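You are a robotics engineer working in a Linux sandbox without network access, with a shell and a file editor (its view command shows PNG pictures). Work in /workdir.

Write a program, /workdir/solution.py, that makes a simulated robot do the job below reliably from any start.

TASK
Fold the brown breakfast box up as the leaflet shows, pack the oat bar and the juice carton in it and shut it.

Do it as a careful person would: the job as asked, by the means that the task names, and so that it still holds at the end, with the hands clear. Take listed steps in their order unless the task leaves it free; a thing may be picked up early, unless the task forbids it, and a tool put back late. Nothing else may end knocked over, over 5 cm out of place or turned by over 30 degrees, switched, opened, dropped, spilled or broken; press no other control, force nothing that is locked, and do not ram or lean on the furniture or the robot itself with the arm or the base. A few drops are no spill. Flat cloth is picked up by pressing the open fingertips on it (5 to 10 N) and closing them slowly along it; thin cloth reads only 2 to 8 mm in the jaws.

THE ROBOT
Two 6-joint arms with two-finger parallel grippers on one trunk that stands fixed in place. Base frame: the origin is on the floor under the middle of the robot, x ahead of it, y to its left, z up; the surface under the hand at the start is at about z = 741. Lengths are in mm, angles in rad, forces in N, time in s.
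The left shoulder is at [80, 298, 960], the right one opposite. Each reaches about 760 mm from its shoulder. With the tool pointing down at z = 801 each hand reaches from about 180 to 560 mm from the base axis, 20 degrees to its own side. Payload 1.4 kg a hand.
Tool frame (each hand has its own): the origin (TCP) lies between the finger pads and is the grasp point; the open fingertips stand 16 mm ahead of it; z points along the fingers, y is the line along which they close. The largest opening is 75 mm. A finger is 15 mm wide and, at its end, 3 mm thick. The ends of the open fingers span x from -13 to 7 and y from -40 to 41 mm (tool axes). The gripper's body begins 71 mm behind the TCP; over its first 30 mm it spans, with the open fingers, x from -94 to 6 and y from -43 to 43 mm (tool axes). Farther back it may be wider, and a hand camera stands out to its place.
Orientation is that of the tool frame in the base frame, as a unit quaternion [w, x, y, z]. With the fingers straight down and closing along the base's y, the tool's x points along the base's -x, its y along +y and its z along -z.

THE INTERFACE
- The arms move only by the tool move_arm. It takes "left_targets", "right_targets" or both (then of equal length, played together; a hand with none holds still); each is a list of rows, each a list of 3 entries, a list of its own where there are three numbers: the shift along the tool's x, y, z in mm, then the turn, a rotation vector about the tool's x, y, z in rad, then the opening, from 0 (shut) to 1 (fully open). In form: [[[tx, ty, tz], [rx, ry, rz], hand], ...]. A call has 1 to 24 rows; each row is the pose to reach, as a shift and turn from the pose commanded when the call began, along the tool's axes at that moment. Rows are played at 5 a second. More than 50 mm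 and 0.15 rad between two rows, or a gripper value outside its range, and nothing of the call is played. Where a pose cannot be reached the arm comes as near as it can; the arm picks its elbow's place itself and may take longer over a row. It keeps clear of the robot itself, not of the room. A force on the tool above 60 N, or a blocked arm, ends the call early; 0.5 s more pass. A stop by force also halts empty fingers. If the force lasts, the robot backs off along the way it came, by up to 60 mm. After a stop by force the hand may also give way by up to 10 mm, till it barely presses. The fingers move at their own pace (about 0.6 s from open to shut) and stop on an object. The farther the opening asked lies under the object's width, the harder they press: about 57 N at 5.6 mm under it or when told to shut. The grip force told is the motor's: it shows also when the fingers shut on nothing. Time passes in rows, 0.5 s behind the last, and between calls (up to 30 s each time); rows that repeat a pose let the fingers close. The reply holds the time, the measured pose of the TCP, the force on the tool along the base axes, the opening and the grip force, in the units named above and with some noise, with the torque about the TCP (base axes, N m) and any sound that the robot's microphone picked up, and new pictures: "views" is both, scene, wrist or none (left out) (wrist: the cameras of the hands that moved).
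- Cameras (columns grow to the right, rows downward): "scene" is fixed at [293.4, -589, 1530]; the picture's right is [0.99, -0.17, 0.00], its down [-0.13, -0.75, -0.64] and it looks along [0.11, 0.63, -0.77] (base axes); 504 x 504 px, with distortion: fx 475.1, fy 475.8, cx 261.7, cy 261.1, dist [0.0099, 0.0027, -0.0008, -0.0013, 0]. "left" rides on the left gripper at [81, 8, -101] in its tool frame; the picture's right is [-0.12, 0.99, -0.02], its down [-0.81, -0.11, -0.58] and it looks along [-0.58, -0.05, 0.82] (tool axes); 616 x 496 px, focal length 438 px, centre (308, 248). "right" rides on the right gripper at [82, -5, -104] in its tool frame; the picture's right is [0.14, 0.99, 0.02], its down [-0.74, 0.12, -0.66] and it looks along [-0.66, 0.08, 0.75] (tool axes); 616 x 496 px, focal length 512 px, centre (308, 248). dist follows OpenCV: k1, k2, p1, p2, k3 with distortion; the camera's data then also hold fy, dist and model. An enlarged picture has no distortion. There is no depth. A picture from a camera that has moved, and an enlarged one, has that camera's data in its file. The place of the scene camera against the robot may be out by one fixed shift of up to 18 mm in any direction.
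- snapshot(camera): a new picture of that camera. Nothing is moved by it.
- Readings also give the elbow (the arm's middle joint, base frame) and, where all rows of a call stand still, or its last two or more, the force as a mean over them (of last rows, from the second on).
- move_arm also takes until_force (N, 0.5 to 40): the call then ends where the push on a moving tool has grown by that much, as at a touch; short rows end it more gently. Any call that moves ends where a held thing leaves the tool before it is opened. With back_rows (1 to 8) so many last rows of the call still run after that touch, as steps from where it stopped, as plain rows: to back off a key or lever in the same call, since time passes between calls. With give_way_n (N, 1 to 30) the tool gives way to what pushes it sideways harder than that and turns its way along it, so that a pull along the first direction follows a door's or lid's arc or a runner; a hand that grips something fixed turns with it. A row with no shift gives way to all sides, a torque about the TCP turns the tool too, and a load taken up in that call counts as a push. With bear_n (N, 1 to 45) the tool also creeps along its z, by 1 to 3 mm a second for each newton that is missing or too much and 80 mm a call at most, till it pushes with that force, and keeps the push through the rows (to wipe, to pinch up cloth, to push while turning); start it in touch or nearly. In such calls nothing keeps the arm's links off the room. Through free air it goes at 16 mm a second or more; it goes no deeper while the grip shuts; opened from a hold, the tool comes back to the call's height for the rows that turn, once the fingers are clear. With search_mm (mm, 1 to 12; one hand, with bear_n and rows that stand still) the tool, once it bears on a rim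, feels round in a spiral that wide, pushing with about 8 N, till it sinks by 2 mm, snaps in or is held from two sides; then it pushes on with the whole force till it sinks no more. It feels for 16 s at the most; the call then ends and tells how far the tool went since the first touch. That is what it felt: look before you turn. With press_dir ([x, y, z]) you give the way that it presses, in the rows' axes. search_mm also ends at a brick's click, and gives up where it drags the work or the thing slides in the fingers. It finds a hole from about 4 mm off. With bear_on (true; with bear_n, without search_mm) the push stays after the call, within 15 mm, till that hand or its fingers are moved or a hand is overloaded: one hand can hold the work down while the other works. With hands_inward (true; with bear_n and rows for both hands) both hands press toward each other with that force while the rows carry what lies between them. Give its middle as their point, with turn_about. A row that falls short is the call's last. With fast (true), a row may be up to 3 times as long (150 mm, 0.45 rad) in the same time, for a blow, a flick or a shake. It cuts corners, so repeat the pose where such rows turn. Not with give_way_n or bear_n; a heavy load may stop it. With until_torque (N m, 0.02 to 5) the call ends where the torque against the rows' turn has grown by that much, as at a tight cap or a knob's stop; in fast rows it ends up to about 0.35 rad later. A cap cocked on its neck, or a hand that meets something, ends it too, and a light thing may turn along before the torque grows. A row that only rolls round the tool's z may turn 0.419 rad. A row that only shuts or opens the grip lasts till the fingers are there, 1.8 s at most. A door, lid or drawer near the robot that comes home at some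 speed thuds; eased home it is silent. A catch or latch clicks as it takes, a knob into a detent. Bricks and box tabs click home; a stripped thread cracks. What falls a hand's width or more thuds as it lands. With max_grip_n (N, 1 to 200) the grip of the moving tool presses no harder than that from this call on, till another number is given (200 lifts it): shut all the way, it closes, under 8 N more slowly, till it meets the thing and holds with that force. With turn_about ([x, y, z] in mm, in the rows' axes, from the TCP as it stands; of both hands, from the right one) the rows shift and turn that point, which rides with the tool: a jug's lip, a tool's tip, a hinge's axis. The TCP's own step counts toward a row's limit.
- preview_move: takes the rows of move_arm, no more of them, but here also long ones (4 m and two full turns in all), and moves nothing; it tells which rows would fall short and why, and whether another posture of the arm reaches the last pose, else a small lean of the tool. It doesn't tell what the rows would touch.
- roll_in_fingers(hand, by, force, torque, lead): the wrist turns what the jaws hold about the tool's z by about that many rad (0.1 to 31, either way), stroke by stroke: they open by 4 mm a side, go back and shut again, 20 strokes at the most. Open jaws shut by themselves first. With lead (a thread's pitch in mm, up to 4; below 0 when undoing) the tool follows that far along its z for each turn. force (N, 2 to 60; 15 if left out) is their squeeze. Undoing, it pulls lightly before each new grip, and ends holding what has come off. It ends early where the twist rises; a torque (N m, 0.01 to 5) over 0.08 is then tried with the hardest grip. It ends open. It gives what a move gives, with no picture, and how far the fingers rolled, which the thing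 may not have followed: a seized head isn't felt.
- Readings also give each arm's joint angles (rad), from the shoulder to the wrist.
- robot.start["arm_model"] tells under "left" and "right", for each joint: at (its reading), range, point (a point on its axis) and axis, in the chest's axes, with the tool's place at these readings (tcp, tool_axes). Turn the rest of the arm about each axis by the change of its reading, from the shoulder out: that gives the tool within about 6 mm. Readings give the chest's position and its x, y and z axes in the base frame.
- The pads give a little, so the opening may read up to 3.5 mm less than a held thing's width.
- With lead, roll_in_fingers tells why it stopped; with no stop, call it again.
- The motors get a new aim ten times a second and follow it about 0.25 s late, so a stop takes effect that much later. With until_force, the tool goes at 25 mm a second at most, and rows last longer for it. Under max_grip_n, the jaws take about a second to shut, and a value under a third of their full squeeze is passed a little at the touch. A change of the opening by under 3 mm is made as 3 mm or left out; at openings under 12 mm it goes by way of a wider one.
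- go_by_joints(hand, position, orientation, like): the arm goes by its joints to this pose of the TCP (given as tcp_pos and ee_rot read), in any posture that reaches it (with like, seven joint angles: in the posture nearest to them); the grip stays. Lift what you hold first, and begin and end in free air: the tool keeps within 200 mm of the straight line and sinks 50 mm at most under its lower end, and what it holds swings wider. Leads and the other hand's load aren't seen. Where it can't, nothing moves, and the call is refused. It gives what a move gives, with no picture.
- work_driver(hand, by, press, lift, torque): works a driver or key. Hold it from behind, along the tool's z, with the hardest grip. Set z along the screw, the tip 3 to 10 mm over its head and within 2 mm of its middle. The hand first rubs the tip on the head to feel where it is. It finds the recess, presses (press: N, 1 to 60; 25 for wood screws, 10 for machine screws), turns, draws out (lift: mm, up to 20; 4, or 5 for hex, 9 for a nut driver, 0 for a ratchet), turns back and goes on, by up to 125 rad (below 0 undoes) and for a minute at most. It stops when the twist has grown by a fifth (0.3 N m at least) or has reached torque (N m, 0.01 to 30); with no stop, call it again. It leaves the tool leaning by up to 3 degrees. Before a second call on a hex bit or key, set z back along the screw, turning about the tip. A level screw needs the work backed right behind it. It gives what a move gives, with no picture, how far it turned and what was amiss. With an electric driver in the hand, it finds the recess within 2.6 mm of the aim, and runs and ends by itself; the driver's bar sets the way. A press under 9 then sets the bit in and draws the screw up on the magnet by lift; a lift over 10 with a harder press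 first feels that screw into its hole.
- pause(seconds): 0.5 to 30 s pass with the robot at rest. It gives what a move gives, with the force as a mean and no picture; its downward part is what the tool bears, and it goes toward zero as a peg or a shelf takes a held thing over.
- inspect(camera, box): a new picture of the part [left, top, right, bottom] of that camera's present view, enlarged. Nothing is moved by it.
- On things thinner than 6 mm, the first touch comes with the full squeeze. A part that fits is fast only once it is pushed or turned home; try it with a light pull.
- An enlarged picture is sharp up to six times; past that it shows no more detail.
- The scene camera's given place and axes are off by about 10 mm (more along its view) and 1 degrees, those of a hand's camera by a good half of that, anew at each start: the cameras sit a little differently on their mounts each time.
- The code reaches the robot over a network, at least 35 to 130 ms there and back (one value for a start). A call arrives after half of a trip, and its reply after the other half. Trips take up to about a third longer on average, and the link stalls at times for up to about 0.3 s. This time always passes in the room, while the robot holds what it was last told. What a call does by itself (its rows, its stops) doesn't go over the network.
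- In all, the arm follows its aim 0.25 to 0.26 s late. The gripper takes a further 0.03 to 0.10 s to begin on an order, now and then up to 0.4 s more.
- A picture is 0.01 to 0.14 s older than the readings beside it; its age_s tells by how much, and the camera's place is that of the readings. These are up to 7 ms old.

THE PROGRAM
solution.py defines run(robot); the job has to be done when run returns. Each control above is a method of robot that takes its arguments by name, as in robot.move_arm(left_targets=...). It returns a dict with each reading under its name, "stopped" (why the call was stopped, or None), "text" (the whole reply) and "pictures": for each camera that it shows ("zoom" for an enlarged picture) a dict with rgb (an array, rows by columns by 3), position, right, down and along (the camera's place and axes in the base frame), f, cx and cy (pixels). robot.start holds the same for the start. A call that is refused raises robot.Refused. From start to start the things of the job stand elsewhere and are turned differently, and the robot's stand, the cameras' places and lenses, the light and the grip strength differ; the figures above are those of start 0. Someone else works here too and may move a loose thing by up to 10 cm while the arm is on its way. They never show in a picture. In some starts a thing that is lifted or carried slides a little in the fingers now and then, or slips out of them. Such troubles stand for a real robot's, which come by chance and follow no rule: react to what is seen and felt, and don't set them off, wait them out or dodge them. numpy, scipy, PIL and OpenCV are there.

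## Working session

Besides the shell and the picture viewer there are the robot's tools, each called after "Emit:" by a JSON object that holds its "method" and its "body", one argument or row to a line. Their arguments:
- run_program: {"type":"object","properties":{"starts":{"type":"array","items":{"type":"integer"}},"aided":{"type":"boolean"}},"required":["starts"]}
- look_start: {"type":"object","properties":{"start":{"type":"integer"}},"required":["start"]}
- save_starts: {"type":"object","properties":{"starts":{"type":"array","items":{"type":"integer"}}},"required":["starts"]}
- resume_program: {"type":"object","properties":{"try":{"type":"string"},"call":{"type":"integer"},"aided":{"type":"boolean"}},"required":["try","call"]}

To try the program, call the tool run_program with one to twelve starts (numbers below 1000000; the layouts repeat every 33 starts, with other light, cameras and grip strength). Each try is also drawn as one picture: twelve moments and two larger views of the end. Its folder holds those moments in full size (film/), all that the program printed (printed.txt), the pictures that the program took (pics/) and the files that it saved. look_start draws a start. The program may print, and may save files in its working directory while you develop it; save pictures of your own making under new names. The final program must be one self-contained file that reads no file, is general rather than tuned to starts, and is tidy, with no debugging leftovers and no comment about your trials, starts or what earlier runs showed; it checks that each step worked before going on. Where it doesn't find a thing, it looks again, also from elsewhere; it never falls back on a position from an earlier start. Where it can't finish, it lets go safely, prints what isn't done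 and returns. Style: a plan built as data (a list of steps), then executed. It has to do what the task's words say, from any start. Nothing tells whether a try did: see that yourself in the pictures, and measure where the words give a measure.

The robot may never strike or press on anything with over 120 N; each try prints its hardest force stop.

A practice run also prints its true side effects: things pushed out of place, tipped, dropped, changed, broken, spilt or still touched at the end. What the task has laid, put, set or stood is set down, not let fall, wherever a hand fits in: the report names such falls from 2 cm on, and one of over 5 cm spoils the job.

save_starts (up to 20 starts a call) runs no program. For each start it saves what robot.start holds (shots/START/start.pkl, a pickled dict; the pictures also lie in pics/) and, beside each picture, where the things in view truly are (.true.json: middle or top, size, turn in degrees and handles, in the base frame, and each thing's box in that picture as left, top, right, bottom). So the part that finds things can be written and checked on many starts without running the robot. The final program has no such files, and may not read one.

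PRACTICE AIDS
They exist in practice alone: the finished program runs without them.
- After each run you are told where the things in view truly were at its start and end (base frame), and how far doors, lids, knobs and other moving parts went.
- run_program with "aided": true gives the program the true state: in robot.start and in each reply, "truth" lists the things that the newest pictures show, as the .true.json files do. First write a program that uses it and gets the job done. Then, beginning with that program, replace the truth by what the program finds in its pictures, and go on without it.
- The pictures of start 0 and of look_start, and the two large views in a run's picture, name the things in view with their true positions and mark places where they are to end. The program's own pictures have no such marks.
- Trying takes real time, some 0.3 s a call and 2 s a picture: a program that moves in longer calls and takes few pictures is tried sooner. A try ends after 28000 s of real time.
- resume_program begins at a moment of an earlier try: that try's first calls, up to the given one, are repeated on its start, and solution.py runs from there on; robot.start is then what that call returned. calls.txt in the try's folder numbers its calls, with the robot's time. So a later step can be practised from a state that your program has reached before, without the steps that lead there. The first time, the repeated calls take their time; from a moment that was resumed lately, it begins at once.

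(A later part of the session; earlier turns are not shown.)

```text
truly, parts that move: brown breakfast box right wall top turns from 90 (shut) to 0 (open) degrees: 0 at the start, 0 to 99.4 on the way, 82.4 at the end; brown breakfast box right outer wall turns from 90 (shut) to 0 (open) degrees: 0 at the start, -0.1 to 90.4 on the way, 89.7 at the end; brown breakfast box right inner wall turns from 90 (shut) to 0 (open) degrees: 0 at the start, 0 to 109.7 on the way, 97 at the end; brown breakfast box right back ear turns from 90 (shut) to 0 (open) degrees: 0 at the start, 0 to 148 on the way, 89.6 at the end; brown breakfast box right front ear turns from 90 (shut) to 0 (open) degrees: -0 at the start, -76.2 to 146 on the way, 89.6 at the end; brown breakfast box right lid wing turns from 90 (shut) to 0 (open) degrees: 0 at the start, 0 to 92.9 on the way, 89.1 at the end; brown breakfast box back wall turns from 90 (shut) to 0 (open) degrees: -0 at the start, -0.1 to 95.2 on the way, 91.1 at the end; brown breakfast box front wall turns from 90 (shut) to 0 (open) degrees: 0 at the start, 0 to 161.9 on the way, 89.3 at the end
Could not fold the right back ear in (attempt 1): the ear does not stay folded.
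done 2555s

start 78: the program ran to its end; ended at 1288 s after 570 calls; force stops 0; side effects: none; picture: runs/163_start78/film.png
truly, at the start (base frame, mm): brown breakfast box middle [393.0, 104.0, 743.0], turned -89.0 degrees; oat bar middle [391.0, -240.0, 751.0], turned -14.0 degrees; brown breakfast box inside top [397.0, 104.0, 745.0], turned -89.0 degrees; juice carton middle [257.0, 445.0, 756.0], turned 154.0 degrees; brown breakfast box left front ear middle [291.0, 236.0, 743.0], turned to -0.0 degrees (shut 90.0, open 0.0); brown breakfast box left wall top middle [390.0, 284.0, 743.0], turned to 0.0 degrees (shut 90.0, open 0.0); brown breakfast box left outer wall middle [390.0, 247.0, 743.0], turned to 0.0 degrees (shut 90.0, open 0.0); brown breakfast box left inner wall middle [389.0, 322.0, 743.0], turned to 0.0 degrees (shut 90.0, open 0.0); brown breakfast box front wall middle [293.0, 101.0, 743.0], turned to 0.0 degrees (shut 90.0, open 0.0); brown breakfast box left back ear middle [490.0, 241.0, 743.0], turned to 0.0 degrees (shut 90.0, open 0.0); brown breakfast box back wall middle [495.0, 106.0, 743.0], turned to -0.0 degrees (shut 90.0, open 0.0); brown breakfast box right inner wall middle [398.0, -115.0, 743.0], turned to 0.0 degrees (shut 90.0, open 0.0); brown breakfast box left lid wing middle [592.0, 231.0, 743.0], turned to 0.0 degrees (shut 90.0, open 0.0); brown breakfast box right front ear middle [297.0, -33.0, 743.0], turned to -0.0 degrees (shut 90.0, open 0.0); brown breakfast box right outer wall middle [396.0, -39.0, 743.0], turned to 0.0 degrees (shut 90.0, open 0.0); brown breakfast box lid middle [594.0, 108.0, 743.0], turned to -0.0 degrees (shut 90.0, open 0.0)
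truly, at the end (base frame, mm): brown breakfast box left wall top middle [445.0, 115.0, 813.0], turned to 85.7 degrees (shut 90.0, open 0.0); brown breakfast box right wall top middle [449.0, -95.0, 813.0], turned to 86.7 degrees (shut 90.0, open 0.0); brown breakfast box left lid wing middle [445.0, 108.0, 784.0], turned to 89.1 degrees (shut 90.0, open 0.0); brown breakfast box right lid wing middle [449.0, -87.0, 784.0], turned to 89.1 degrees (shut 90.0, open 0.0); brown breakfast box left inner wall middle [445.0, 112.0, 779.0], turned to 93.7 degrees (shut 90.0, open 0.0); brown breakfast box left outer wall middle [445.0, 119.0, 778.0], turned to 89.6 degrees (shut 90.0, open 0.0); brown breakfast box right front ear middle [412.0, -96.0, 777.0], turned to 89.6 degrees (shut 90.0, open 0.0); brown breakfast box lid middle [447.0, 10.0, 810.0], turned to 90.9 degrees (shut 90.0, open 0.0); brown breakfast box right inner wall middle [449.0, -91.0, 779.0], turned to 92.7 degrees (shut 90.0, open 0.0); brown breakfast box right outer wall middle [449.0, -98.0, 778.0], turned to 89.6 degrees (shut 90.0, open 0.0); brown breakfast box front wall middle [380.0, 9.0, 778.0], turned to 89.2 degrees (shut 90.0, open 0.0); brown breakfast box tuck flap middle [383.0, 9.0, 777.0], turned to 88.7 degrees (shut 90.0, open 0.0); brown breakfast box back wall middle [513.0, 12.0, 778.0], turned to 91.1 degrees (shut 90.0, open 0.0); leaflet middle [814.0, 190.0, 875.0], turned -83.0 degrees
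truly, parts that move: brown breakfast box left front ear turns from 90 (shut) to 0 (open) degrees: -0 at the start, -76.2 to 145.1 on the way, 89.6 at the end; brown breakfast box left wall top turns from 90 (shut) to 0 (open) degrees: 0 at the start, 0 to 99.6 on the way, 85.7 at the end; brown breakfast box left outer wall turns from 90 (shut) to 0 (open) degrees: 0 at the start, -0.8 to 90.3 on the way, 89.6 at the end; brown breakfast box left inner wall turns from 90 (shut) to 0 (open) degrees: 0 at the start, 0 to 107.9 on the way, 93.7 at the end; brown breakfast box front wall turns from 90 (shut) to 0 (open) degrees: 0 at the start, -1.9 to 161.9 on the way, 89.2 at the end; brown breakfast box left back ear turns from 90 (shut) to 0 (open) degrees: 0 at the start, -0.5 to 148.1 on the way, 89.6 at the end; brown breakfast box back wall turns from 90 (shut) to 0 (open) degrees: -0 at the start, -0 to 95.5 on the way, 91.1 at the end; brown breakfast box right inner wall turns from 90 (shut) to 0 (open) degrees: 0 at the start, 0 to 110.6 on the way, 92.7 at the end
done 2388s

start 79: the program ran to its end; ended at 1304 s after 600 calls; force stops 0; side effects: none; picture: runs/163_start79/film.png
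truly, at the start (base frame, mm): brown breakfast box middle [352.0, -46.0, 735.0], turned -90.0 degrees; oat bar middle [434.0, 348.0, 742.0], turned -64.0 degrees; brown breakfast box inside top [356.0, -46.0, 736.0], turned -90.0 degrees; juice carton middle [430.0, -437.0, 750.0], turned -149.0 degrees; brown breakfast box right wall top middle [354.0, -226.0, 735.0], turned to 0.0 degrees (shut 90.0, open 0.0); brown breakfast box right outer wall middle [353.0, -189.0, 735.0], turned to 0.0 degrees (shut 90.0, open 0.0); brown breakfast box left outer wall middle [351.0, 97.0, 735.0], turned to 0.0 degrees (shut 90.0, open 0.0); brown breakfast box right inner wall middle [354.0, -264.0, 735.0], turned to 0.0 degrees (shut 90.0, open 0.0); brown breakfast box left wall top middle [351.0, 135.0, 735.0], turned to 0.0 degrees (shut 90.0, open 0.0); brown breakfast box left front ear middle [252.0, 89.0, 735.0], turned to -0.0 degrees (shut 90.0, open 0.0); brown breakfast box left inner wall middle [351.0, 173.0, 735.0], turned to 0.0 degrees (shut 90.0, open 0.0); brown breakfast box right front ear middle [254.0, -181.0, 735.0], turned to -0.0 degrees (shut 90.0, open 0.0); brown breakfast box right back ear middle [453.0, -180.0, 735.0], turned to 0.0 degrees (shut 90.0, open 0.0); brown breakfast box left back ear middle [451.0, 90.0, 735.0], turned to 0.0 degrees (shut 90.0, open 0.0); brown breakfast box front wall middle [252.0, -46.0, 735.0], turned to 0.0 degrees (shut 90.0, open 0.0); brown breakfast box back wall middle [453.0, -45.0, 735.0], turned to -0.0 degrees (shut 90.0, open 0.0)
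truly, at the end (base frame, mm): brown breakfast box left wall top middle [435.0, 125.0, 804.0], turned to 86.8 degrees (shut 90.0, open 0.0); brown breakfast box right wall top middle [458.0, -84.0, 804.0], turned to 89.8 degrees (shut 90.0, open 0.0); brown breakfast box left lid wing middle [436.0, 117.0, 775.0], turned to 89.1 degrees (shut 90.0, open 0.0); brown breakfast box left outer wall middle [435.0, 128.0, 769.0], turned to 89.6 degrees (shut 90.0, open 0.0); brown breakfast box left inner wall middle [436.0, 121.0, 770.0], turned to 92.6 degrees (shut 90.0, open 0.0); brown breakfast box lid middle [447.0, 21.0, 801.0], turned to 91.0 degrees (shut 90.0, open 0.0); brown breakfast box right lid wing middle [458.0, -76.0, 775.0], turned to 89.1 degrees (shut 90.0, open 0.0); brown breakfast box right inner wall middle [458.0, -80.0, 770.0], turned to 89.6 degrees (shut 90.0, open 0.0); brown breakfast box right outer wall middle [459.0, -87.0, 769.0], turned to 89.6 degrees (shut 90.0, open 0.0); brown breakfast box front wall middle [380.0, 13.0, 769.0], turned to 89.3 degrees (shut 90.0, open 0.0); brown breakfast box tuck flap middle [383.0, 14.0, 768.0], turned to 88.6 degrees (shut 90.0, open 0.0); brown breakfast box back wall middle [512.0, 28.0, 769.0], turned to 91.0 degrees (shut 90.0, open 0.0); leaflet middle [825.0, -43.0, 866.0], turned -90.0 degrees
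truly, parts that move: brown breakfast box right wall top turns from 90 (shut) to 0 (open) degrees: 0 at the start, 0 to 99 on the way, 89.8 at the end; brown breakfast box right outer wall turns from 90 (shut) to 0 (open) degrees: 0 at the start, -0.8 to 90.4 on the way, 89.6 at the end; brown breakfast box left outer wall turns from 90 (shut) to 0 (open) degrees: 0 at the start, -1.1 to 90.4 on the way, 89.6 at the end; brown breakfast box right inner wall turns from 90 (shut) to 0 (open) degrees: 0 at the start, 0 to 110.2 on the way, 89.6 at the end; brown breakfast box left wall top turns from 90 (shut) to 0 (open) degrees: 0 at the start, 0 to 99.3 on the way, 86.8 at the end; brown breakfast box left front ear turns from 90 (shut) to 0 (open) degrees: -0 at the start, -64.3 to 144.4 on the way, 89.6 at the end; brown breakfast box left inner wall turns from 90 (shut) to 0 (open) degrees: 0 at the start, 0 to 110.3 on the way, 92.6 at the end; brown breakfast box right front ear turns from 90 (shut) to 0 (open) degrees: -0 at the start, -64.3 to 140.5 on the way, 89.6 at the end
done 2428s

start 80: the program ran to its end; ended at 1328 s after 610 calls; force stops 0; side effects: none; picture: runs/163_start80/film.png
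truly, at the start (base frame, mm): brown breakfast box middle [395.0, -9.0, 735.0], turned -78.0 degrees; oat bar middle [488.0, 352.0, 742.0], turned 100.0 degrees; brown breakfast box inside top [399.0, -8.0, 736.0], turned -78.0 degrees; juice carton middle [348.0, -344.0, 749.0], turned -83.0 degrees; brown breakfast box right front ear middle [325.0, -162.0, 735.0], turned to -0.0 degrees (shut 90.0, open 0.0); brown breakfast box front wall middle [297.0, -30.0, 735.0], turned to 0.0 degrees (shut 90.0, open 0.0); brown breakfast box right outer wall middle [425.0, -149.0, 735.0], turned to 0.0 degrees (shut 90.0, open 0.0); brown breakfast box right wall top middle [433.0, -186.0, 735.0], turned to 0.0 degrees (shut 90.0, open 0.0); brown breakfast box right inner wall middle [440.0, -222.0, 735.0], turned to 0.0 degrees (shut 90.0, open 0.0); brown breakfast box left front ear middle [270.0, 102.0, 735.0], turned to -0.0 degrees (shut 90.0, open 0.0); brown breakfast box right back ear middle [521.0, -120.0, 735.0], turned to 0.0 degrees (shut 90.0, open 0.0); brown breakfast box left outer wall middle [366.0, 131.0, 735.0], turned to 0.0 degrees (shut 90.0, open 0.0); brown breakfast box left wall top middle [358.0, 168.0, 735.0], turned to 0.0 degrees (shut 90.0, open 0.0); brown breakfast box back wall middle [494.0, 12.0, 735.0], turned to -0.0 degrees (shut 90.0, open 0.0); brown breakfast box left inner wall middle [350.0, 204.0, 735.0], turned to 0.0 degrees (shut 90.0, open 0.0); brown breakfast box left back ear middle [465.0, 144.0, 735.0], turned to 0.0 degrees (shut 90.0, open 0.0)
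truly, at the end (base frame, mm): brown breakfast box left wall top middle [445.0, 112.0, 804.0], turned to 84.9 degrees (shut 90.0, open 0.0); brown breakfast box right wall top middle [462.0, -98.0, 804.0], turned to 81.4 degrees (shut 90.0, open 0.0); brown breakfast box left lid wing middle [446.0, 104.0, 775.0], turned to 89.1 degrees (shut 90.0, open 0.0); brown breakfast box left inner wall middle [445.0, 108.0, 770.0], turned to 94.5 degrees (shut 90.0, open 0.0); brown breakfast box left outer wall middle [445.0, 115.0, 769.0], turned to 89.6 degrees (shut 90.0, open 0.0); brown breakfast box lid middle [454.0, 7.0, 801.0], turned to 91.0 degrees (shut 90.0, open 0.0); brown breakfast box right inner wall middle [462.0, -94.0, 771.0], turned to 98.0 degrees (shut 90.0, open 0.0); brown breakfast box right outer wall middle [462.0, -101.0, 769.0], turned to 89.7 degrees (shut 90.0, open 0.0); brown breakfast box front wall middle [387.0, 2.0, 769.0], turned to 89.3 degrees (shut 90.0, open 0.0); brown breakfast box tuck flap middle [390.0, 2.0, 768.0], turned to 88.7 degrees (shut 90.0, open 0.0); brown breakfast box back wall middle [519.0, 12.0, 769.0], turned to 91.1 degrees (shut 90.0, open 0.0)
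truly, parts that move: brown breakfast box right front ear turns from 90 (shut) to 0 (open) degrees: -0 at the start, -31.8 to 140.2 on the way, 89.6 at the end; brown breakfast box front wall turns from 90 (shut) to 0 (open) degrees: 0 at the start, -1 to 149.8 on the way, 89.3 at the end; brown breakfast box right outer wall turns from 90 (shut) to 0 (open) degrees: 0 at the start, -0.3 to 90.4 on the way, 89.7 at the end; brown breakfast box right wall top turns from 90 (shut) to 0 (open) degrees: 0 at the start, 0 to 94.4 on the way, 81.4 at the end; brown breakfast box right inner wall turns from 90 (shut) to 0 (open) degrees: 0 at the start, 0 to 110.8 on the way, 98 at the end; brown breakfast box left front ear turns from 90 (shut) to 0 (open) degrees: -0 at the start, -31.1 to 146.6 on the way, 89.6 at the end; brown breakfast box right back ear turns from 90 (shut) to 0 (open) degrees: 0 at the start, 0 to 140 on the way, 89.6 at the end; brown breakfast box left outer wall turns from 90 (shut) to 0 (open) degrees: 0 at the start, -1.1 to 90.4 on the way, 89.6 at the end
Could not pack the oat bar (attempt 1): a pose was out of reach.
done 2448s

start 83: the program ran to its end; ended at 1254 s after 568 calls; force stops 0; side effects: none; picture: runs/163_start83/film.png
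truly, at the start (base frame, mm): brown breakfast box middle [303.0, -57.0, 742.0], turned -92.0 degrees; oat bar middle [318.0, 307.0, 750.0], turned 170.0 degrees; brown breakfast box inside top [307.0, -57.0, 744.0], turned -92.0 degrees; juice carton middle [439.0, -327.0, 757.0], turned 2.0 degrees; brown breakfast box left wall top middle [310.0, 124.0, 742.0], turned to 0.0 degrees (shut 90.0, open 0.0); brown breakfast box left inner wall middle [311.0, 161.0, 742.0], turned to 0.0 degrees (shut 90.0, open 0.0); brown breakfast box left outer wall middle [309.0, 86.0, 742.0], turned to 0.0 degrees (shut 90.0, open 0.0); brown breakfast box left back ear middle [408.0, 75.0, 742.0], turned to 0.0 degrees (shut 90.0, open 0.0); brown breakfast box left front ear middle [209.0, 82.0, 742.0], turned to -0.0 degrees (shut 90.0, open 0.0); brown breakfast box left lid wing middle [509.0, 59.0, 742.0], turned to 0.0 degrees (shut 90.0, open 0.0); brown breakfast box back wall middle [405.0, -60.0, 742.0], turned to -0.0 degrees (shut 90.0, open 0.0); brown breakfast box front wall middle [203.0, -53.0, 742.0], turned to 0.0 degrees (shut 90.0, open 0.0); brown breakfast box lid middle [504.0, -64.0, 742.0], turned to -0.0 degrees (shut 90.0, open 0.0); brown breakfast box right inner wall middle [296.0, -275.0, 742.0], turned to 0.0 degrees (shut 90.0, open 0.0); brown breakfast box right wall top middle [297.0, -237.0, 742.0], turned to 0.0 degrees (shut 90.0, open 0.0); brown breakfast box right outer wall middle [298.0, -199.0, 742.0], turned to 0.0 degrees (shut 90.0, open 0.0)
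truly, at the end (base frame, mm): brown breakfast box right wall top middle [447.0, -97.0, 811.0], turned to 87.5 degrees (shut 90.0, open 0.0); brown breakfast box left wall top middle [432.0, 112.0, 811.0], turned to 86.5 degrees (shut 90.0, open 0.0); brown breakfast box right lid wing middle [447.0, -90.0, 783.0], turned to 89.1 degrees (shut 90.0, open 0.0); brown breakfast box left lid wing middle [432.0, 105.0, 783.0], turned to 89.1 degrees (shut 90.0, open 0.0); brown breakfast box left front ear middle [395.0, 110.0, 776.0], turned to 89.6 degrees (shut 90.0, open 0.0); brown breakfast box right front ear middle [411.0, -100.0, 776.0], turned to 89.6 degrees (shut 90.0, open 0.0); brown breakfast box right inner wall middle [447.0, -94.0, 777.0], turned to 91.9 degrees (shut 90.0, open 0.0); brown breakfast box right outer wall middle [448.0, -101.0, 777.0], turned to 89.6 degrees (shut 90.0, open 0.0); brown breakfast box left inner wall middle [432.0, 109.0, 778.0], turned to 92.9 degrees (shut 90.0, open 0.0); brown breakfast box left outer wall middle [431.0, 116.0, 777.0], turned to 89.6 degrees (shut 90.0, open 0.0); brown breakfast box lid middle [440.0, 8.0, 809.0], turned to 91.0 degrees (shut 90.0, open 0.0); brown breakfast box front wall middle [373.0, 3.0, 776.0], turned to 89.3 degrees (shut 90.0, open 0.0); brown breakfast box tuck flap middle [376.0, 3.0, 775.0], turned to 88.7 degrees (shut 90.0, open 0.0); brown breakfast box back wall middle [505.0, 13.0, 777.0], turned to 91.1 degrees (shut 90.0, open 0.0); leaflet middle [758.0, -65.0, 873.0], turned -93.0 degrees
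truly, parts that move: brown breakfast box left wall top turns from 90 (shut) to 0 (open) degrees: 0 at the start, 0 to 99.5 on the way, 86.5 at the end; brown breakfast box left inner wall turns from 90 (shut) to 0 (open) degrees: 0 at the start, 0 to 109.5 on the way, 92.9 at the end; brown breakfast box left outer wall turns from 90 (shut) to 0 (open) degrees: 0 at the start, -1.1 to 90.4 on the way, 89.6 at the end; brown breakfast box left back ear turns from 90 (shut) to 0 (open) degrees: 0 at the start, -2 to 148 on the way, 89.6 at the end; brown breakfast box left front ear turns from 90 (shut) to 0 (open) degrees: -0 at the start, -47.9 to 146.6 on the way, 89.6 at the end; brown breakfast box left lid wing turns from 90 (shut) to 0 (open) degrees: 0 at the start, 0 to 92.4 on the way, 89.1 at the end; brown breakfast box back wall turns from 90 (shut) to 0 (open) degrees: -0 at the start, -0 to 97.1 on the way, 91.1 at the end; brown breakfast box front wall turns from 90 (shut) to 0 (open) degrees: 0 at the start, -1.5 to 154.2 on the way, 89.3 at the end
done 2359s

start 99: the program ran to its end; ended at 1307 s after 594 calls; force stops 0; side effects: none; picture: runs/163_start99/film.png
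truly, at the start (base frame, mm): brown breakfast box middle [417.0, 68.0, 742.0], turned -146.0 degrees; oat bar middle [366.0, -306.0, 750.0], turned 132.0 degrees; brown breakfast box inside top [420.0, 65.0, 744.0], turned -146.0 degrees; juice carton middle [366.0, 344.0, 756.0], turned 84.0 degrees; brown breakfast box right inner wall middle [236.0, -53.0, 742.0], turned to 0.0 degrees (shut 90.0, open 0.0); brown breakfast box right wall top middle [267.0, -32.0, 742.0], turned to 0.0 degrees (shut 90.0, open 0.0); brown breakfast box right outer wall middle [299.0, -11.0, 742.0], turned to 0.0 degrees (shut 90.0, open 0.0); brown breakfast box right back ear middle [361.0, -90.0, 742.0], turned to 0.0 degrees (shut 90.0, open 0.0); brown breakfast box right front ear middle [250.0, 76.0, 742.0], turned to -0.0 degrees (shut 90.0, open 0.0); brown breakfast box right lid wing middle [427.0, -168.0, 742.0], turned to 0.0 degrees (shut 90.0, open 0.0); brown breakfast box back wall middle [474.0, -16.0, 742.0], turned to -0.0 degrees (shut 90.0, open 0.0); brown breakfast box front wall middle [361.0, 152.0, 742.0], turned to 0.0 degrees (shut 90.0, open 0.0); brown breakfast box lid middle [529.0, -99.0, 742.0], turned to 0.0 degrees (shut 90.0, open 0.0); brown breakfast box tuck flap middle [582.0, -178.0, 742.0], turned to -0.0 degrees (shut 90.0, open 0.0); brown breakfast box left back ear middle [585.0, 60.0, 742.0], turned to 0.0 degrees (shut 90.0, open 0.0); brown breakfast box left front ear middle [474.0, 226.0, 742.0], turned to -0.0 degrees (shut 90.0, open 0.0)
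truly, at the end (base frame, mm): brown breakfast box left wall top middle [433.0, 105.0, 812.0], turned to 85.2 degrees (shut 90.0, open 0.0); brown breakfast box right wall top middle [445.0, -105.0, 811.0], turned to 87.5 degrees (shut 90.0, open 0.0); brown breakfast box left lid wing middle [433.0, 97.0, 783.0], turned to 89.1 degrees (shut 90.0, open 0.0); brown breakfast box left front ear middle [396.0, 103.0, 776.0], turned to 89.6 degrees (shut 90.0, open 0.0); brown breakfast box left inner wall middle [433.0, 101.0, 778.0], turned to 94.2 degrees (shut 90.0, open 0.0); brown breakfast box left outer wall middle [433.0, 108.0, 777.0], turned to 89.6 degrees (shut 90.0, open 0.0); brown breakfast box lid middle [439.0, 0.0, 809.0], turned to 91.0 degrees (shut 90.0, open 0.0); brown breakfast box right lid wing middle [444.0, -97.0, 783.0], turned to 89.1 degrees (shut 90.0, open 0.0); brown breakfast box right inner wall middle [445.0, -101.0, 777.0], turned to 91.9 degrees (shut 90.0, open 0.0); brown breakfast box right outer wall middle [445.0, -109.0, 777.0], turned to 89.6 degrees (shut 90.0, open 0.0); brown breakfast box front wall middle [372.0, -4.0, 776.0], turned to 89.3 degrees (shut 90.0, open 0.0); brown breakfast box tuck flap middle [375.0, -4.0, 775.0], turned to 88.7 degrees (shut 90.0, open 0.0); brown breakfast box back wall middle [505.0, 3.0, 777.0], turned to 91.0 degrees (shut 90.0, open 0.0); leaflet middle [801.0, 103.0, 873.0], turned -86.0 degrees
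truly, parts that move: brown breakfast box right inner wall turns from 90 (shut) to 0 (open) degrees: 0 at the start, 0 to 110.3 on the way, 91.9 at the end; brown breakfast box right wall top turns from 90 (shut) to 0 (open) degrees: 0 at the start, 0 to 92.7 on the way, 87.5 at the end; brown breakfast box right outer wall turns from 90 (shut) to 0 (open) degrees: 0 at the start, -0.3 to 90.4 on the way, 89.6 at the end; brown breakfast box right back ear turns from 90 (shut) to 0 (open) degrees: 0 at the start, 0 to 146.2 on the way, 89.6 at the end; brown breakfast box right front ear turns from 90 (shut) to 0 (open) degrees: -0 at the start, -76.2 to 138 on the way, 89.6 at the end; brown breakfast box right lid wing turns from 90 (shut) to 0 (open) degrees: 0 at the start, 0 to 94.4 on the way, 89.1 at the end; brown breakfast box back wall turns from 90 (shut) to 0 (open) degrees: -0 at the start, -0 to 95.7 on the way, 91 at the end; brown breakfast box front wall turns from 90 (shut) to 0 (open) degrees: 0 at the start, -2.1 to 161.9 on the way, 89.3 at the end
done 2443s

start 100: the program ran to its end; ended at 2672 s after 1103 calls; force stops 0; side effects: none; picture: runs/163_start100/film.png
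truly, at the start (base frame, mm): brown breakfast box middle [406.0, 180.0, 744.0], turned -158.0 degrees; oat bar middle [510.0, 419.0, 751.0], turned -18.0 degrees; brown breakfast box inside top [408.0, 176.0, 746.0], turned -158.0 degrees; juice carton middle [273.0, -47.0, 758.0], turned -89.0 degrees; brown breakfast box right back ear middle [318.0, 37.0, 744.0], turned to 0.0 degrees (shut 90.0, open 0.0); brown breakfast box right lid wing middle [367.0, -53.0, 744.0], turned to 0.0 degrees (shut 90.0, open 0.0); brown breakfast box right wall top middle [239.0, 112.0, 744.0], turned to -0.0 degrees (shut 90.0, open 0.0); brown breakfast box right inner wall middle [204.0, 99.0, 744.0], turned to -0.0 degrees (shut 90.0, open 0.0); brown breakfast box right outer wall middle [274.0, 127.0, 744.0], turned to -0.0 degrees (shut 90.0, open 0.0); brown breakfast box front wall middle [369.0, 273.0, 744.0], turned to 0.0 degrees (shut 90.0, open 0.0); brown breakfast box back wall middle [444.0, 86.0, 744.0], turned to -0.0 degrees (shut 90.0, open 0.0); brown breakfast box lid middle [481.0, -6.0, 744.0], turned to 0.0 degrees (shut 90.0, open 0.0); brown breakfast box right front ear middle [244.0, 222.0, 744.0], turned to -0.0 degrees (shut 90.0, open 0.0); brown breakfast box left front ear middle [494.0, 323.0, 744.0], turned to -0.0 degrees (shut 90.0, open 0.0); brown breakfast box tuck flap middle [517.0, -95.0, 744.0], turned to -0.0 degrees (shut 90.0, open 0.0); brown breakfast box left outer wall middle [539.0, 233.0, 744.0], turned to 0.0 degrees (shut 90.0, open 0.0)
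truly, at the end (base frame, mm): brown breakfast box left wall top middle [443.0, 116.0, 814.0], turned to 85.2 degrees (shut 90.0, open 0.0); brown breakfast box right wall top middle [449.0, -94.0, 814.0], turned to 80.7 degrees (shut 90.0, open 0.0); brown breakfast box left lid wing middle [444.0, 108.0, 785.0], turned to 89.1 degrees (shut 90.0, open 0.0); brown breakfast box left front ear middle [406.0, 115.0, 778.0], turned to 89.6 degrees (shut 90.0, open 0.0); brown breakfast box left inner wall middle [443.0, 112.0, 780.0], turned to 94.2 degrees (shut 90.0, open 0.0); brown breakfast box left outer wall middle [443.0, 119.0, 779.0], turned to 89.6 degrees (shut 90.0, open 0.0); brown breakfast box lid middle [446.0, 11.0, 811.0], turned to 91.0 degrees (shut 90.0, open 0.0); brown breakfast box right lid wing middle [449.0, -86.0, 785.0], turned to 89.2 degrees (shut 90.0, open 0.0); brown breakfast box right front ear middle [412.0, -95.0, 778.0], turned to 89.6 degrees (shut 90.0, open 0.0); brown breakfast box right inner wall middle [449.0, -90.0, 780.0], turned to 98.7 degrees (shut 90.0, open 0.0); brown breakfast box right outer wall middle [449.0, -98.0, 779.0], turned to 89.7 degrees (shut 90.0, open 0.0); brown breakfast box front wall middle [379.0, 9.0, 779.0], turned to 89.2 degrees (shut 90.0, open 0.0); brown breakfast box tuck flap middle [382.0, 9.0, 778.0], turned to 88.7 degrees (shut 90.0, open 0.0); brown breakfast box back wall middle [512.0, 13.0, 779.0], turned to 91.1 degrees (shut 90.0, open 0.0); leaflet middle [787.0, 312.0, 875.0], turned -80.0 degrees
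truly, parts that move: brown breakfast box right back ear turns from 90 (shut) to 0 (open) degrees: 0 at the start, 0 to 142 on the way, 89.6 at the end; brown breakfast box right lid wing turns from 90 (shut) to 0 (open) degrees: 0 at the start, 0 to 93.5 on the way, 89.2 at the end; brown breakfast box right wall top turns from 90 (shut) to 0 (open) degrees: -0 at the start, -0.1 to 90.3 on the way, 80.7 at the end; brown breakfast box right inner wall turns from 90 (shut) to 0 (open) degrees: -0 at the start, -0 to 109.4 on the way, 98.7 at the end; brown breakfast box right outer wall turns from 90 (shut) to 0 (open) degrees: -0 at the start, -5.8 to 90.4 on the way, 89.7 at the end; brown breakfast box front wall turns from 90 (shut) to 0 (open) degrees: 0 at the start, -0.6 to 161.8 on the way, 89.2 at the end; brown breakfast box back wall turns from 90 (shut) to 0 (open) degrees: -0 at the start, -0 to 94.9 on the way, 91.1 at the end; brown breakfast box lid turns from 90 (shut) to 0 (open) degrees: 0 at the start, -4.9 to 91 on the way, 91 at the end
Could not square the blank (attempt 1): the blank does not slide into place.
Could not square the blank (attempt 2): the blank does not slide into place.
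Could not raise the back wall (attempt 1): a pose was out of reach.
Could not fold the right back ear in (attempt 1): the ear does not stay folded.
Could not roll the left side wall over its ears (attempt 1): the tabs did not click.
done 3841s

start 101: the program ran to its end; ended at 1296 s after 604 calls; force stops 0; side effects: none; picture: runs/163_start101/film.png
truly, at the start (base frame, mm): brown breakfast box middle [425.0, 88.0, 751.0], turned -68.0 degrees; oat bar middle [495.0, 384.0, 758.0], turned -23.0 degrees; brown breakfast box inside top [429.0, 89.0, 752.0], turned -68.0 degrees; juice carton middle [586.0, -228.0, 763.0], turned -35.0 degrees; brown breakfast box left inner wall middle [345.0, 290.0, 751.0], turned to 0.0 degrees (shut 90.0, open 0.0); brown breakfast box left wall top middle [359.0, 256.0, 751.0], turned to 0.0 degrees (shut 90.0, open 0.0); brown breakfast box left outer wall middle [373.0, 221.0, 751.0], turned to 0.0 degrees (shut 90.0, open 0.0); brown breakfast box right front ear middle [382.0, -75.0, 751.0], turned to -0.0 degrees (shut 90.0, open 0.0); brown breakfast box left front ear middle [283.0, 176.0, 751.0], turned to -0.0 degrees (shut 90.0, open 0.0); brown breakfast box right inner wall middle [505.0, -115.0, 751.0], turned to 0.0 degrees (shut 90.0, open 0.0); brown breakfast box left back ear middle [468.0, 250.0, 751.0], turned to 0.0 degrees (shut 90.0, open 0.0)
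truly, at the end (base frame, mm): brown breakfast box left wall top middle [452.0, 115.0, 820.0], turned to 85.8 degrees (shut 90.0, open 0.0); brown breakfast box right wall top middle [464.0, -95.0, 820.0], turned to 87.6 degrees (shut 90.0, open 0.0); brown breakfast box left lid wing middle [453.0, 107.0, 791.0], turned to 89.1 degrees (shut 90.0, open 0.0); brown breakfast box left front ear middle [415.0, 113.0, 784.0], turned to 89.6 degrees (shut 90.0, open 0.0); brown breakfast box left inner wall middle [452.0, 111.0, 786.0], turned to 93.6 degrees (shut 90.0, open 0.0); brown breakfast box left outer wall middle [452.0, 119.0, 785.0], turned to 89.6 degrees (shut 90.0, open 0.0); brown breakfast box lid middle [458.0, 10.0, 817.0], turned to 90.9 degrees (shut 90.0, open 0.0); brown breakfast box right lid wing middle [463.0, -87.0, 791.0], turned to 89.1 degrees (shut 90.0, open 0.0); brown breakfast box right front ear middle [427.0, -97.0, 784.0], turned to 89.6 degrees (shut 90.0, open 0.0); brown breakfast box right inner wall middle [464.0, -91.0, 786.0], turned to 91.8 degrees (shut 90.0, open 0.0); brown breakfast box right outer wall middle [464.0, -98.0, 785.0], turned to 89.6 degrees (shut 90.0, open 0.0); brown breakfast box front wall middle [391.0, 6.0, 785.0], turned to 89.2 degrees (shut 90.0, open 0.0); brown breakfast box tuck flap middle [394.0, 7.0, 784.0], turned to 88.7 degrees (shut 90.0, open 0.0); brown breakfast box back wall middle [524.0, 14.0, 785.0], turned to 91.1 degrees (shut 90.0, open 0.0); leaflet middle [855.0, 128.0, 882.0], turned -89.0 degrees
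truly, parts that move: brown breakfast box left inner wall turns from 90 (shut) to 0 (open) degrees: 0 at the start, 0 to 108.3 on the way, 93.6 at the end; brown breakfast box left wall top turns from 90 (shut) to 0 (open) degrees: 0 at the start, 0 to 98.9 on the way, 85.8 at the end; brown breakfast box left outer wall turns from 90 (shut) to 0 (open) degrees: 0 at the start, -1.1 to 90.3 on the way, 89.6 at the end; brown breakfast box right front ear turns from 90 (shut) to 0 (open) degrees: -0 at the start, -73 to 141.7 on the way, 89.6 at the end; brown breakfast box left front ear turns from 90 (shut) to 0 (open) degrees: -0 at the start, -73 to 146.3 on the way, 89.6 at the end; brown breakfast box right inner wall turns from 90 (shut) to 0 (open) degrees: 0 at the start, 0 to 110.2 on the way, 91.8 at the end; brown breakfast box left back ear turns from 90 (shut) to 0 (open) degrees: 0 at the start, -1 to 149.7 on the way, 89.6 at the end; brown breakfast box left lid wing turns from 90 (shut) to 0 (open) degrees: 0 at the start, 0 to 92.4 on the way, 89.1 at the end
done 2336s

start 102: the program ran to its end; ended at 1417 s after 648 calls; force stops 0; side effects: none; picture: runs/163_start102/film.png
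truly, at the start (base frame, mm): brown breakfast box middle [419.0, 154.0, 743.0], turned -139.0 degrees; oat bar middle [500.0, 467.0, 750.0], turned 9.0 degrees; brown breakfast box inside top [421.0, 151.0, 744.0], turned -139.0 degrees; juice carton middle [577.0, -194.0, 758.0], turned -145.0 degrees; brown breakfast box left front ear middle [455.0, 318.0, 743.0], turned to -0.0 degrees (shut 90.0, open 0.0); brown breakfast box front wall middle [353.0, 230.0, 743.0], turned to 0.0 degrees (shut 90.0, open 0.0); brown breakfast box right lid wing middle [458.0, -79.0, 743.0], turned to 0.0 degrees (shut 90.0, open 0.0); brown breakfast box right back ear middle [382.0, -10.0, 743.0], turned to 0.0 degrees (shut 90.0, open 0.0); brown breakfast box right front ear middle [251.0, 140.0, 743.0], turned to -0.0 degrees (shut 90.0, open 0.0)
truly, at the end (base frame, mm): brown breakfast box right wall top middle [441.0, -98.0, 813.0], turned to 81.7 degrees (shut 90.0, open 0.0); brown breakfast box left wall top middle [434.0, 112.0, 812.0], turned to 85.1 degrees (shut 90.0, open 0.0); brown breakfast box left front ear middle [397.0, 111.0, 777.0], turned to 89.6 degrees (shut 90.0, open 0.0); brown breakfast box left lid wing middle [435.0, 104.0, 784.0], turned to 89.1 degrees (shut 90.0, open 0.0); brown breakfast box right lid wing middle [441.0, -90.0, 784.0], turned to 89.1 degrees (shut 90.0, open 0.0); brown breakfast box lid middle [438.0, 7.0, 810.0], turned to 90.9 degrees (shut 90.0, open 0.0); brown breakfast box left inner wall middle [434.0, 108.0, 779.0], turned to 94.3 degrees (shut 90.0, open 0.0); brown breakfast box left outer wall middle [434.0, 116.0, 778.0], turned to 89.6 degrees (shut 90.0, open 0.0); brown breakfast box right inner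 wall middle [441.0, -94.0, 779.0], turned to 97.7 degrees (shut 90.0, open 0.0); brown breakfast box right outer wall middle [441.0, -101.0, 778.0], turned to 89.7 degrees (shut 90.0, open 0.0); brown breakfast box right front ear middle [404.0, -99.0, 777.0], turned to 89.6 degrees (shut 90.0, open 0.0); brown breakfast box front wall middle [371.0, 5.0, 777.0], turned to 89.2 degrees (shut 90.0, open 0.0); brown breakfast box tuck flap middle [374.0, 5.0, 776.0], turned to 88.7 degrees (shut 90.0, open 0.0); brown breakfast box back wall middle [503.0, 9.0, 778.0], turned to 91.1 degrees (shut 90.0, open 0.0)
truly, parts that move: brown breakfast box left front ear turns from 90 (shut) to 0 (open) degrees: -0 at the start, -76.6 to 145.3 on the way, 89.6 at the end; brown breakfast box front wall turns from 90 (shut) to 0 (open) degrees: 0 at the start, -1.3 to 162 on the way, 89.2 at the end; brown breakfast box right lid wing turns from 90 (shut) to 0 (open) degrees: 0 at the start, -0.4 to 93.1 on the way, 89.1 at the end; brown breakfast box right back ear turns from 90 (shut) to 0 (open) degrees: 0 at the start, 0 to 141.5 on the way, 89.6 at the end; brown breakfast box right front ear turns from 90 (shut) to 0 (open) degrees: -0 at the start, -76.6 to 143.7 on the way, 89.6 at the end; brown breakfast box left outer wall turns from 90 (shut) to 0 (open) degrees: 0 at the start, -1 to 90.4 on the way, 89.6 at the end; brown breakfast box left wall top turns from 90 (shut) to 0 (open) degrees: 0 at the start, 0 to 99.3 on the way, 85.1 at the end; brown breakfast box left inner wall turns from 90 (shut) to 0 (open) degrees: 0 at the start, 0 to 110.1 on the way, 94.3 at the end
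Could not roll the right side wall over its ears (attempt 1): the tabs did not click.
done 2553s

start 103: the program ran to its end; ended at 1264 s after 596 calls; force stops 0; side effects: none; picture: runs/163_start103/film.png
truly, at the start (base frame, mm): brown breakfast box middle [322.0, -91.0, 738.0], turned -95.0 degrees; oat bar middle [503.0, 266.0, 745.0], turned 84.0 degrees; brown breakfast box inside top [326.0, -91.0, 739.0], turned -95.0 degrees; juice carton middle [341.0, -416.0, 752.0], turned -1.0 degrees; brown breakfast box right outer wall middle [311.0, -234.0, 738.0], turned to 0.0 degrees (shut 90.0, open 0.0); brown breakfast box right wall top middle [308.0, -271.0, 738.0], turned to 0.0 degrees (shut 90.0, open 0.0); brown breakfast box right inner wall middle [305.0, -309.0, 738.0], turned to 0.0 degrees (shut 90.0, open 0.0); brown breakfast box right front ear middle [212.0, -218.0, 738.0], turned to -0.0 degrees (shut 90.0, open 0.0); brown breakfast box right back ear middle [411.0, -234.0, 738.0], turned to 0.0 degrees (shut 90.0, open 0.0); brown breakfast box front wall middle [221.0, -83.0, 738.0], turned to 0.0 degrees (shut 90.0, open 0.0); brown breakfast box back wall middle [423.0, -99.0, 738.0], turned to -0.0 degrees (shut 90.0, open 0.0); brown breakfast box right lid wing middle [513.0, -230.0, 738.0], turned to 0.0 degrees (shut 90.0, open 0.0); brown breakfast box lid middle [522.0, -107.0, 738.0], turned to -0.0 degrees (shut 90.0, open 0.0); brown breakfast box left inner wall middle [339.0, 126.0, 738.0], turned to 0.0 degrees (shut 90.0, open 0.0); brown breakfast box left outer wall middle [333.0, 51.0, 738.0], turned to 0.0 degrees (shut 90.0, open 0.0); brown breakfast box left front ear middle [233.0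, 51.0, 738.0], turned to -0.0 degrees (shut 90.0, open 0.0)
truly, at the end (base frame, mm): brown breakfast box left wall top middle [431.0, 111.0, 807.0], turned to 86.6 degrees (shut 90.0, open 0.0); brown breakfast box right wall top middle [435.0, -99.0, 807.0], turned to 87.1 degrees (shut 90.0, open 0.0); brown breakfast box left lid wing middle [432.0, 103.0, 779.0], turned to 89.1 degrees (shut 90.0, open 0.0); brown breakfast box left front ear middle [395.0, 110.0, 772.0], turned to 89.6 degrees (shut 90.0, open 0.0); brown breakfast box left inner wall middle [431.0, 107.0, 773.0], turned to 92.8 degrees (shut 90.0, open 0.0); brown breakfast box left outer wall middle [431.0, 114.0, 773.0], turned to 89.6 degrees (shut 90.0, open 0.0); brown breakfast box lid middle [433.0, 6.0, 805.0], turned to 90.9 degrees (shut 90.0, open 0.0); brown breakfast box right lid wing middle [435.0, -91.0, 779.0], turned to 89.1 degrees (shut 90.0, open 0.0); brown breakfast box right front ear middle [398.0, -100.0, 772.0], turned to 89.6 degrees (shut 90.0, open 0.0); brown breakfast box right inner wall middle [435.0, -95.0, 773.0], turned to 92.3 degrees (shut 90.0, open 0.0); brown breakfast box right outer wall middle [435.0, -103.0, 773.0], turned to 89.6 degrees (shut 90.0, open 0.0); brown breakfast box front wall middle [366.0, 5.0, 772.0], turned to 89.3 degrees (shut 90.0, open 0.0); brown breakfast box tuck flap middle [369.0, 5.0, 771.0], turned to 88.7 degrees (shut 90.0, open 0.0); brown breakfast box back wall middle [499.0, 7.0, 773.0], turned to 91.1 degrees (shut 90.0, open 0.0); leaflet middle [784.0, 5.0, 869.0], turned -90.0 degrees
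truly, parts that move: brown breakfast box right outer wall turns from 90 (shut) to 0 (open) degrees: 0 at the start, -1.6 to 90.4 on the way, 89.6 at the end; brown breakfast box right wall top turns from 90 (shut) to 0 (open) degrees: 0 at the start, 0 to 95.3 on the way, 87.1 at the end; brown breakfast box right inner wall turns from 90 (shut) to 0 (open) degrees: 0 at the start, 0 to 109.7 on the way, 92.3 at the end; brown breakfast box right front ear turns from 90 (shut) to 0 (open) degrees: -0 at the start, -75.2 to 137.3 on the way, 89.6 at the end; brown breakfast box right back ear turns from 90 (shut) to 0 (open) degrees: 0 at the start, 0 to 140.3 on the way, 89.6 at the end; brown breakfast box front wall turns from 90 (shut) to 0 (open) degrees: 0 at the start, -0.8 to 161.6 on the way, 89.3 at the end; brown breakfast box back wall turns from 90 (shut) to 0 (open) degrees: -0 at the start, -0 to 97.3 on the way, 91.1 at the end; brown breakfast box right lid wing turns from 90 (shut) to 0 (open) degrees: 0 at the start, 0 to 92 on the way, 89.1 at the end
done 2312s
```

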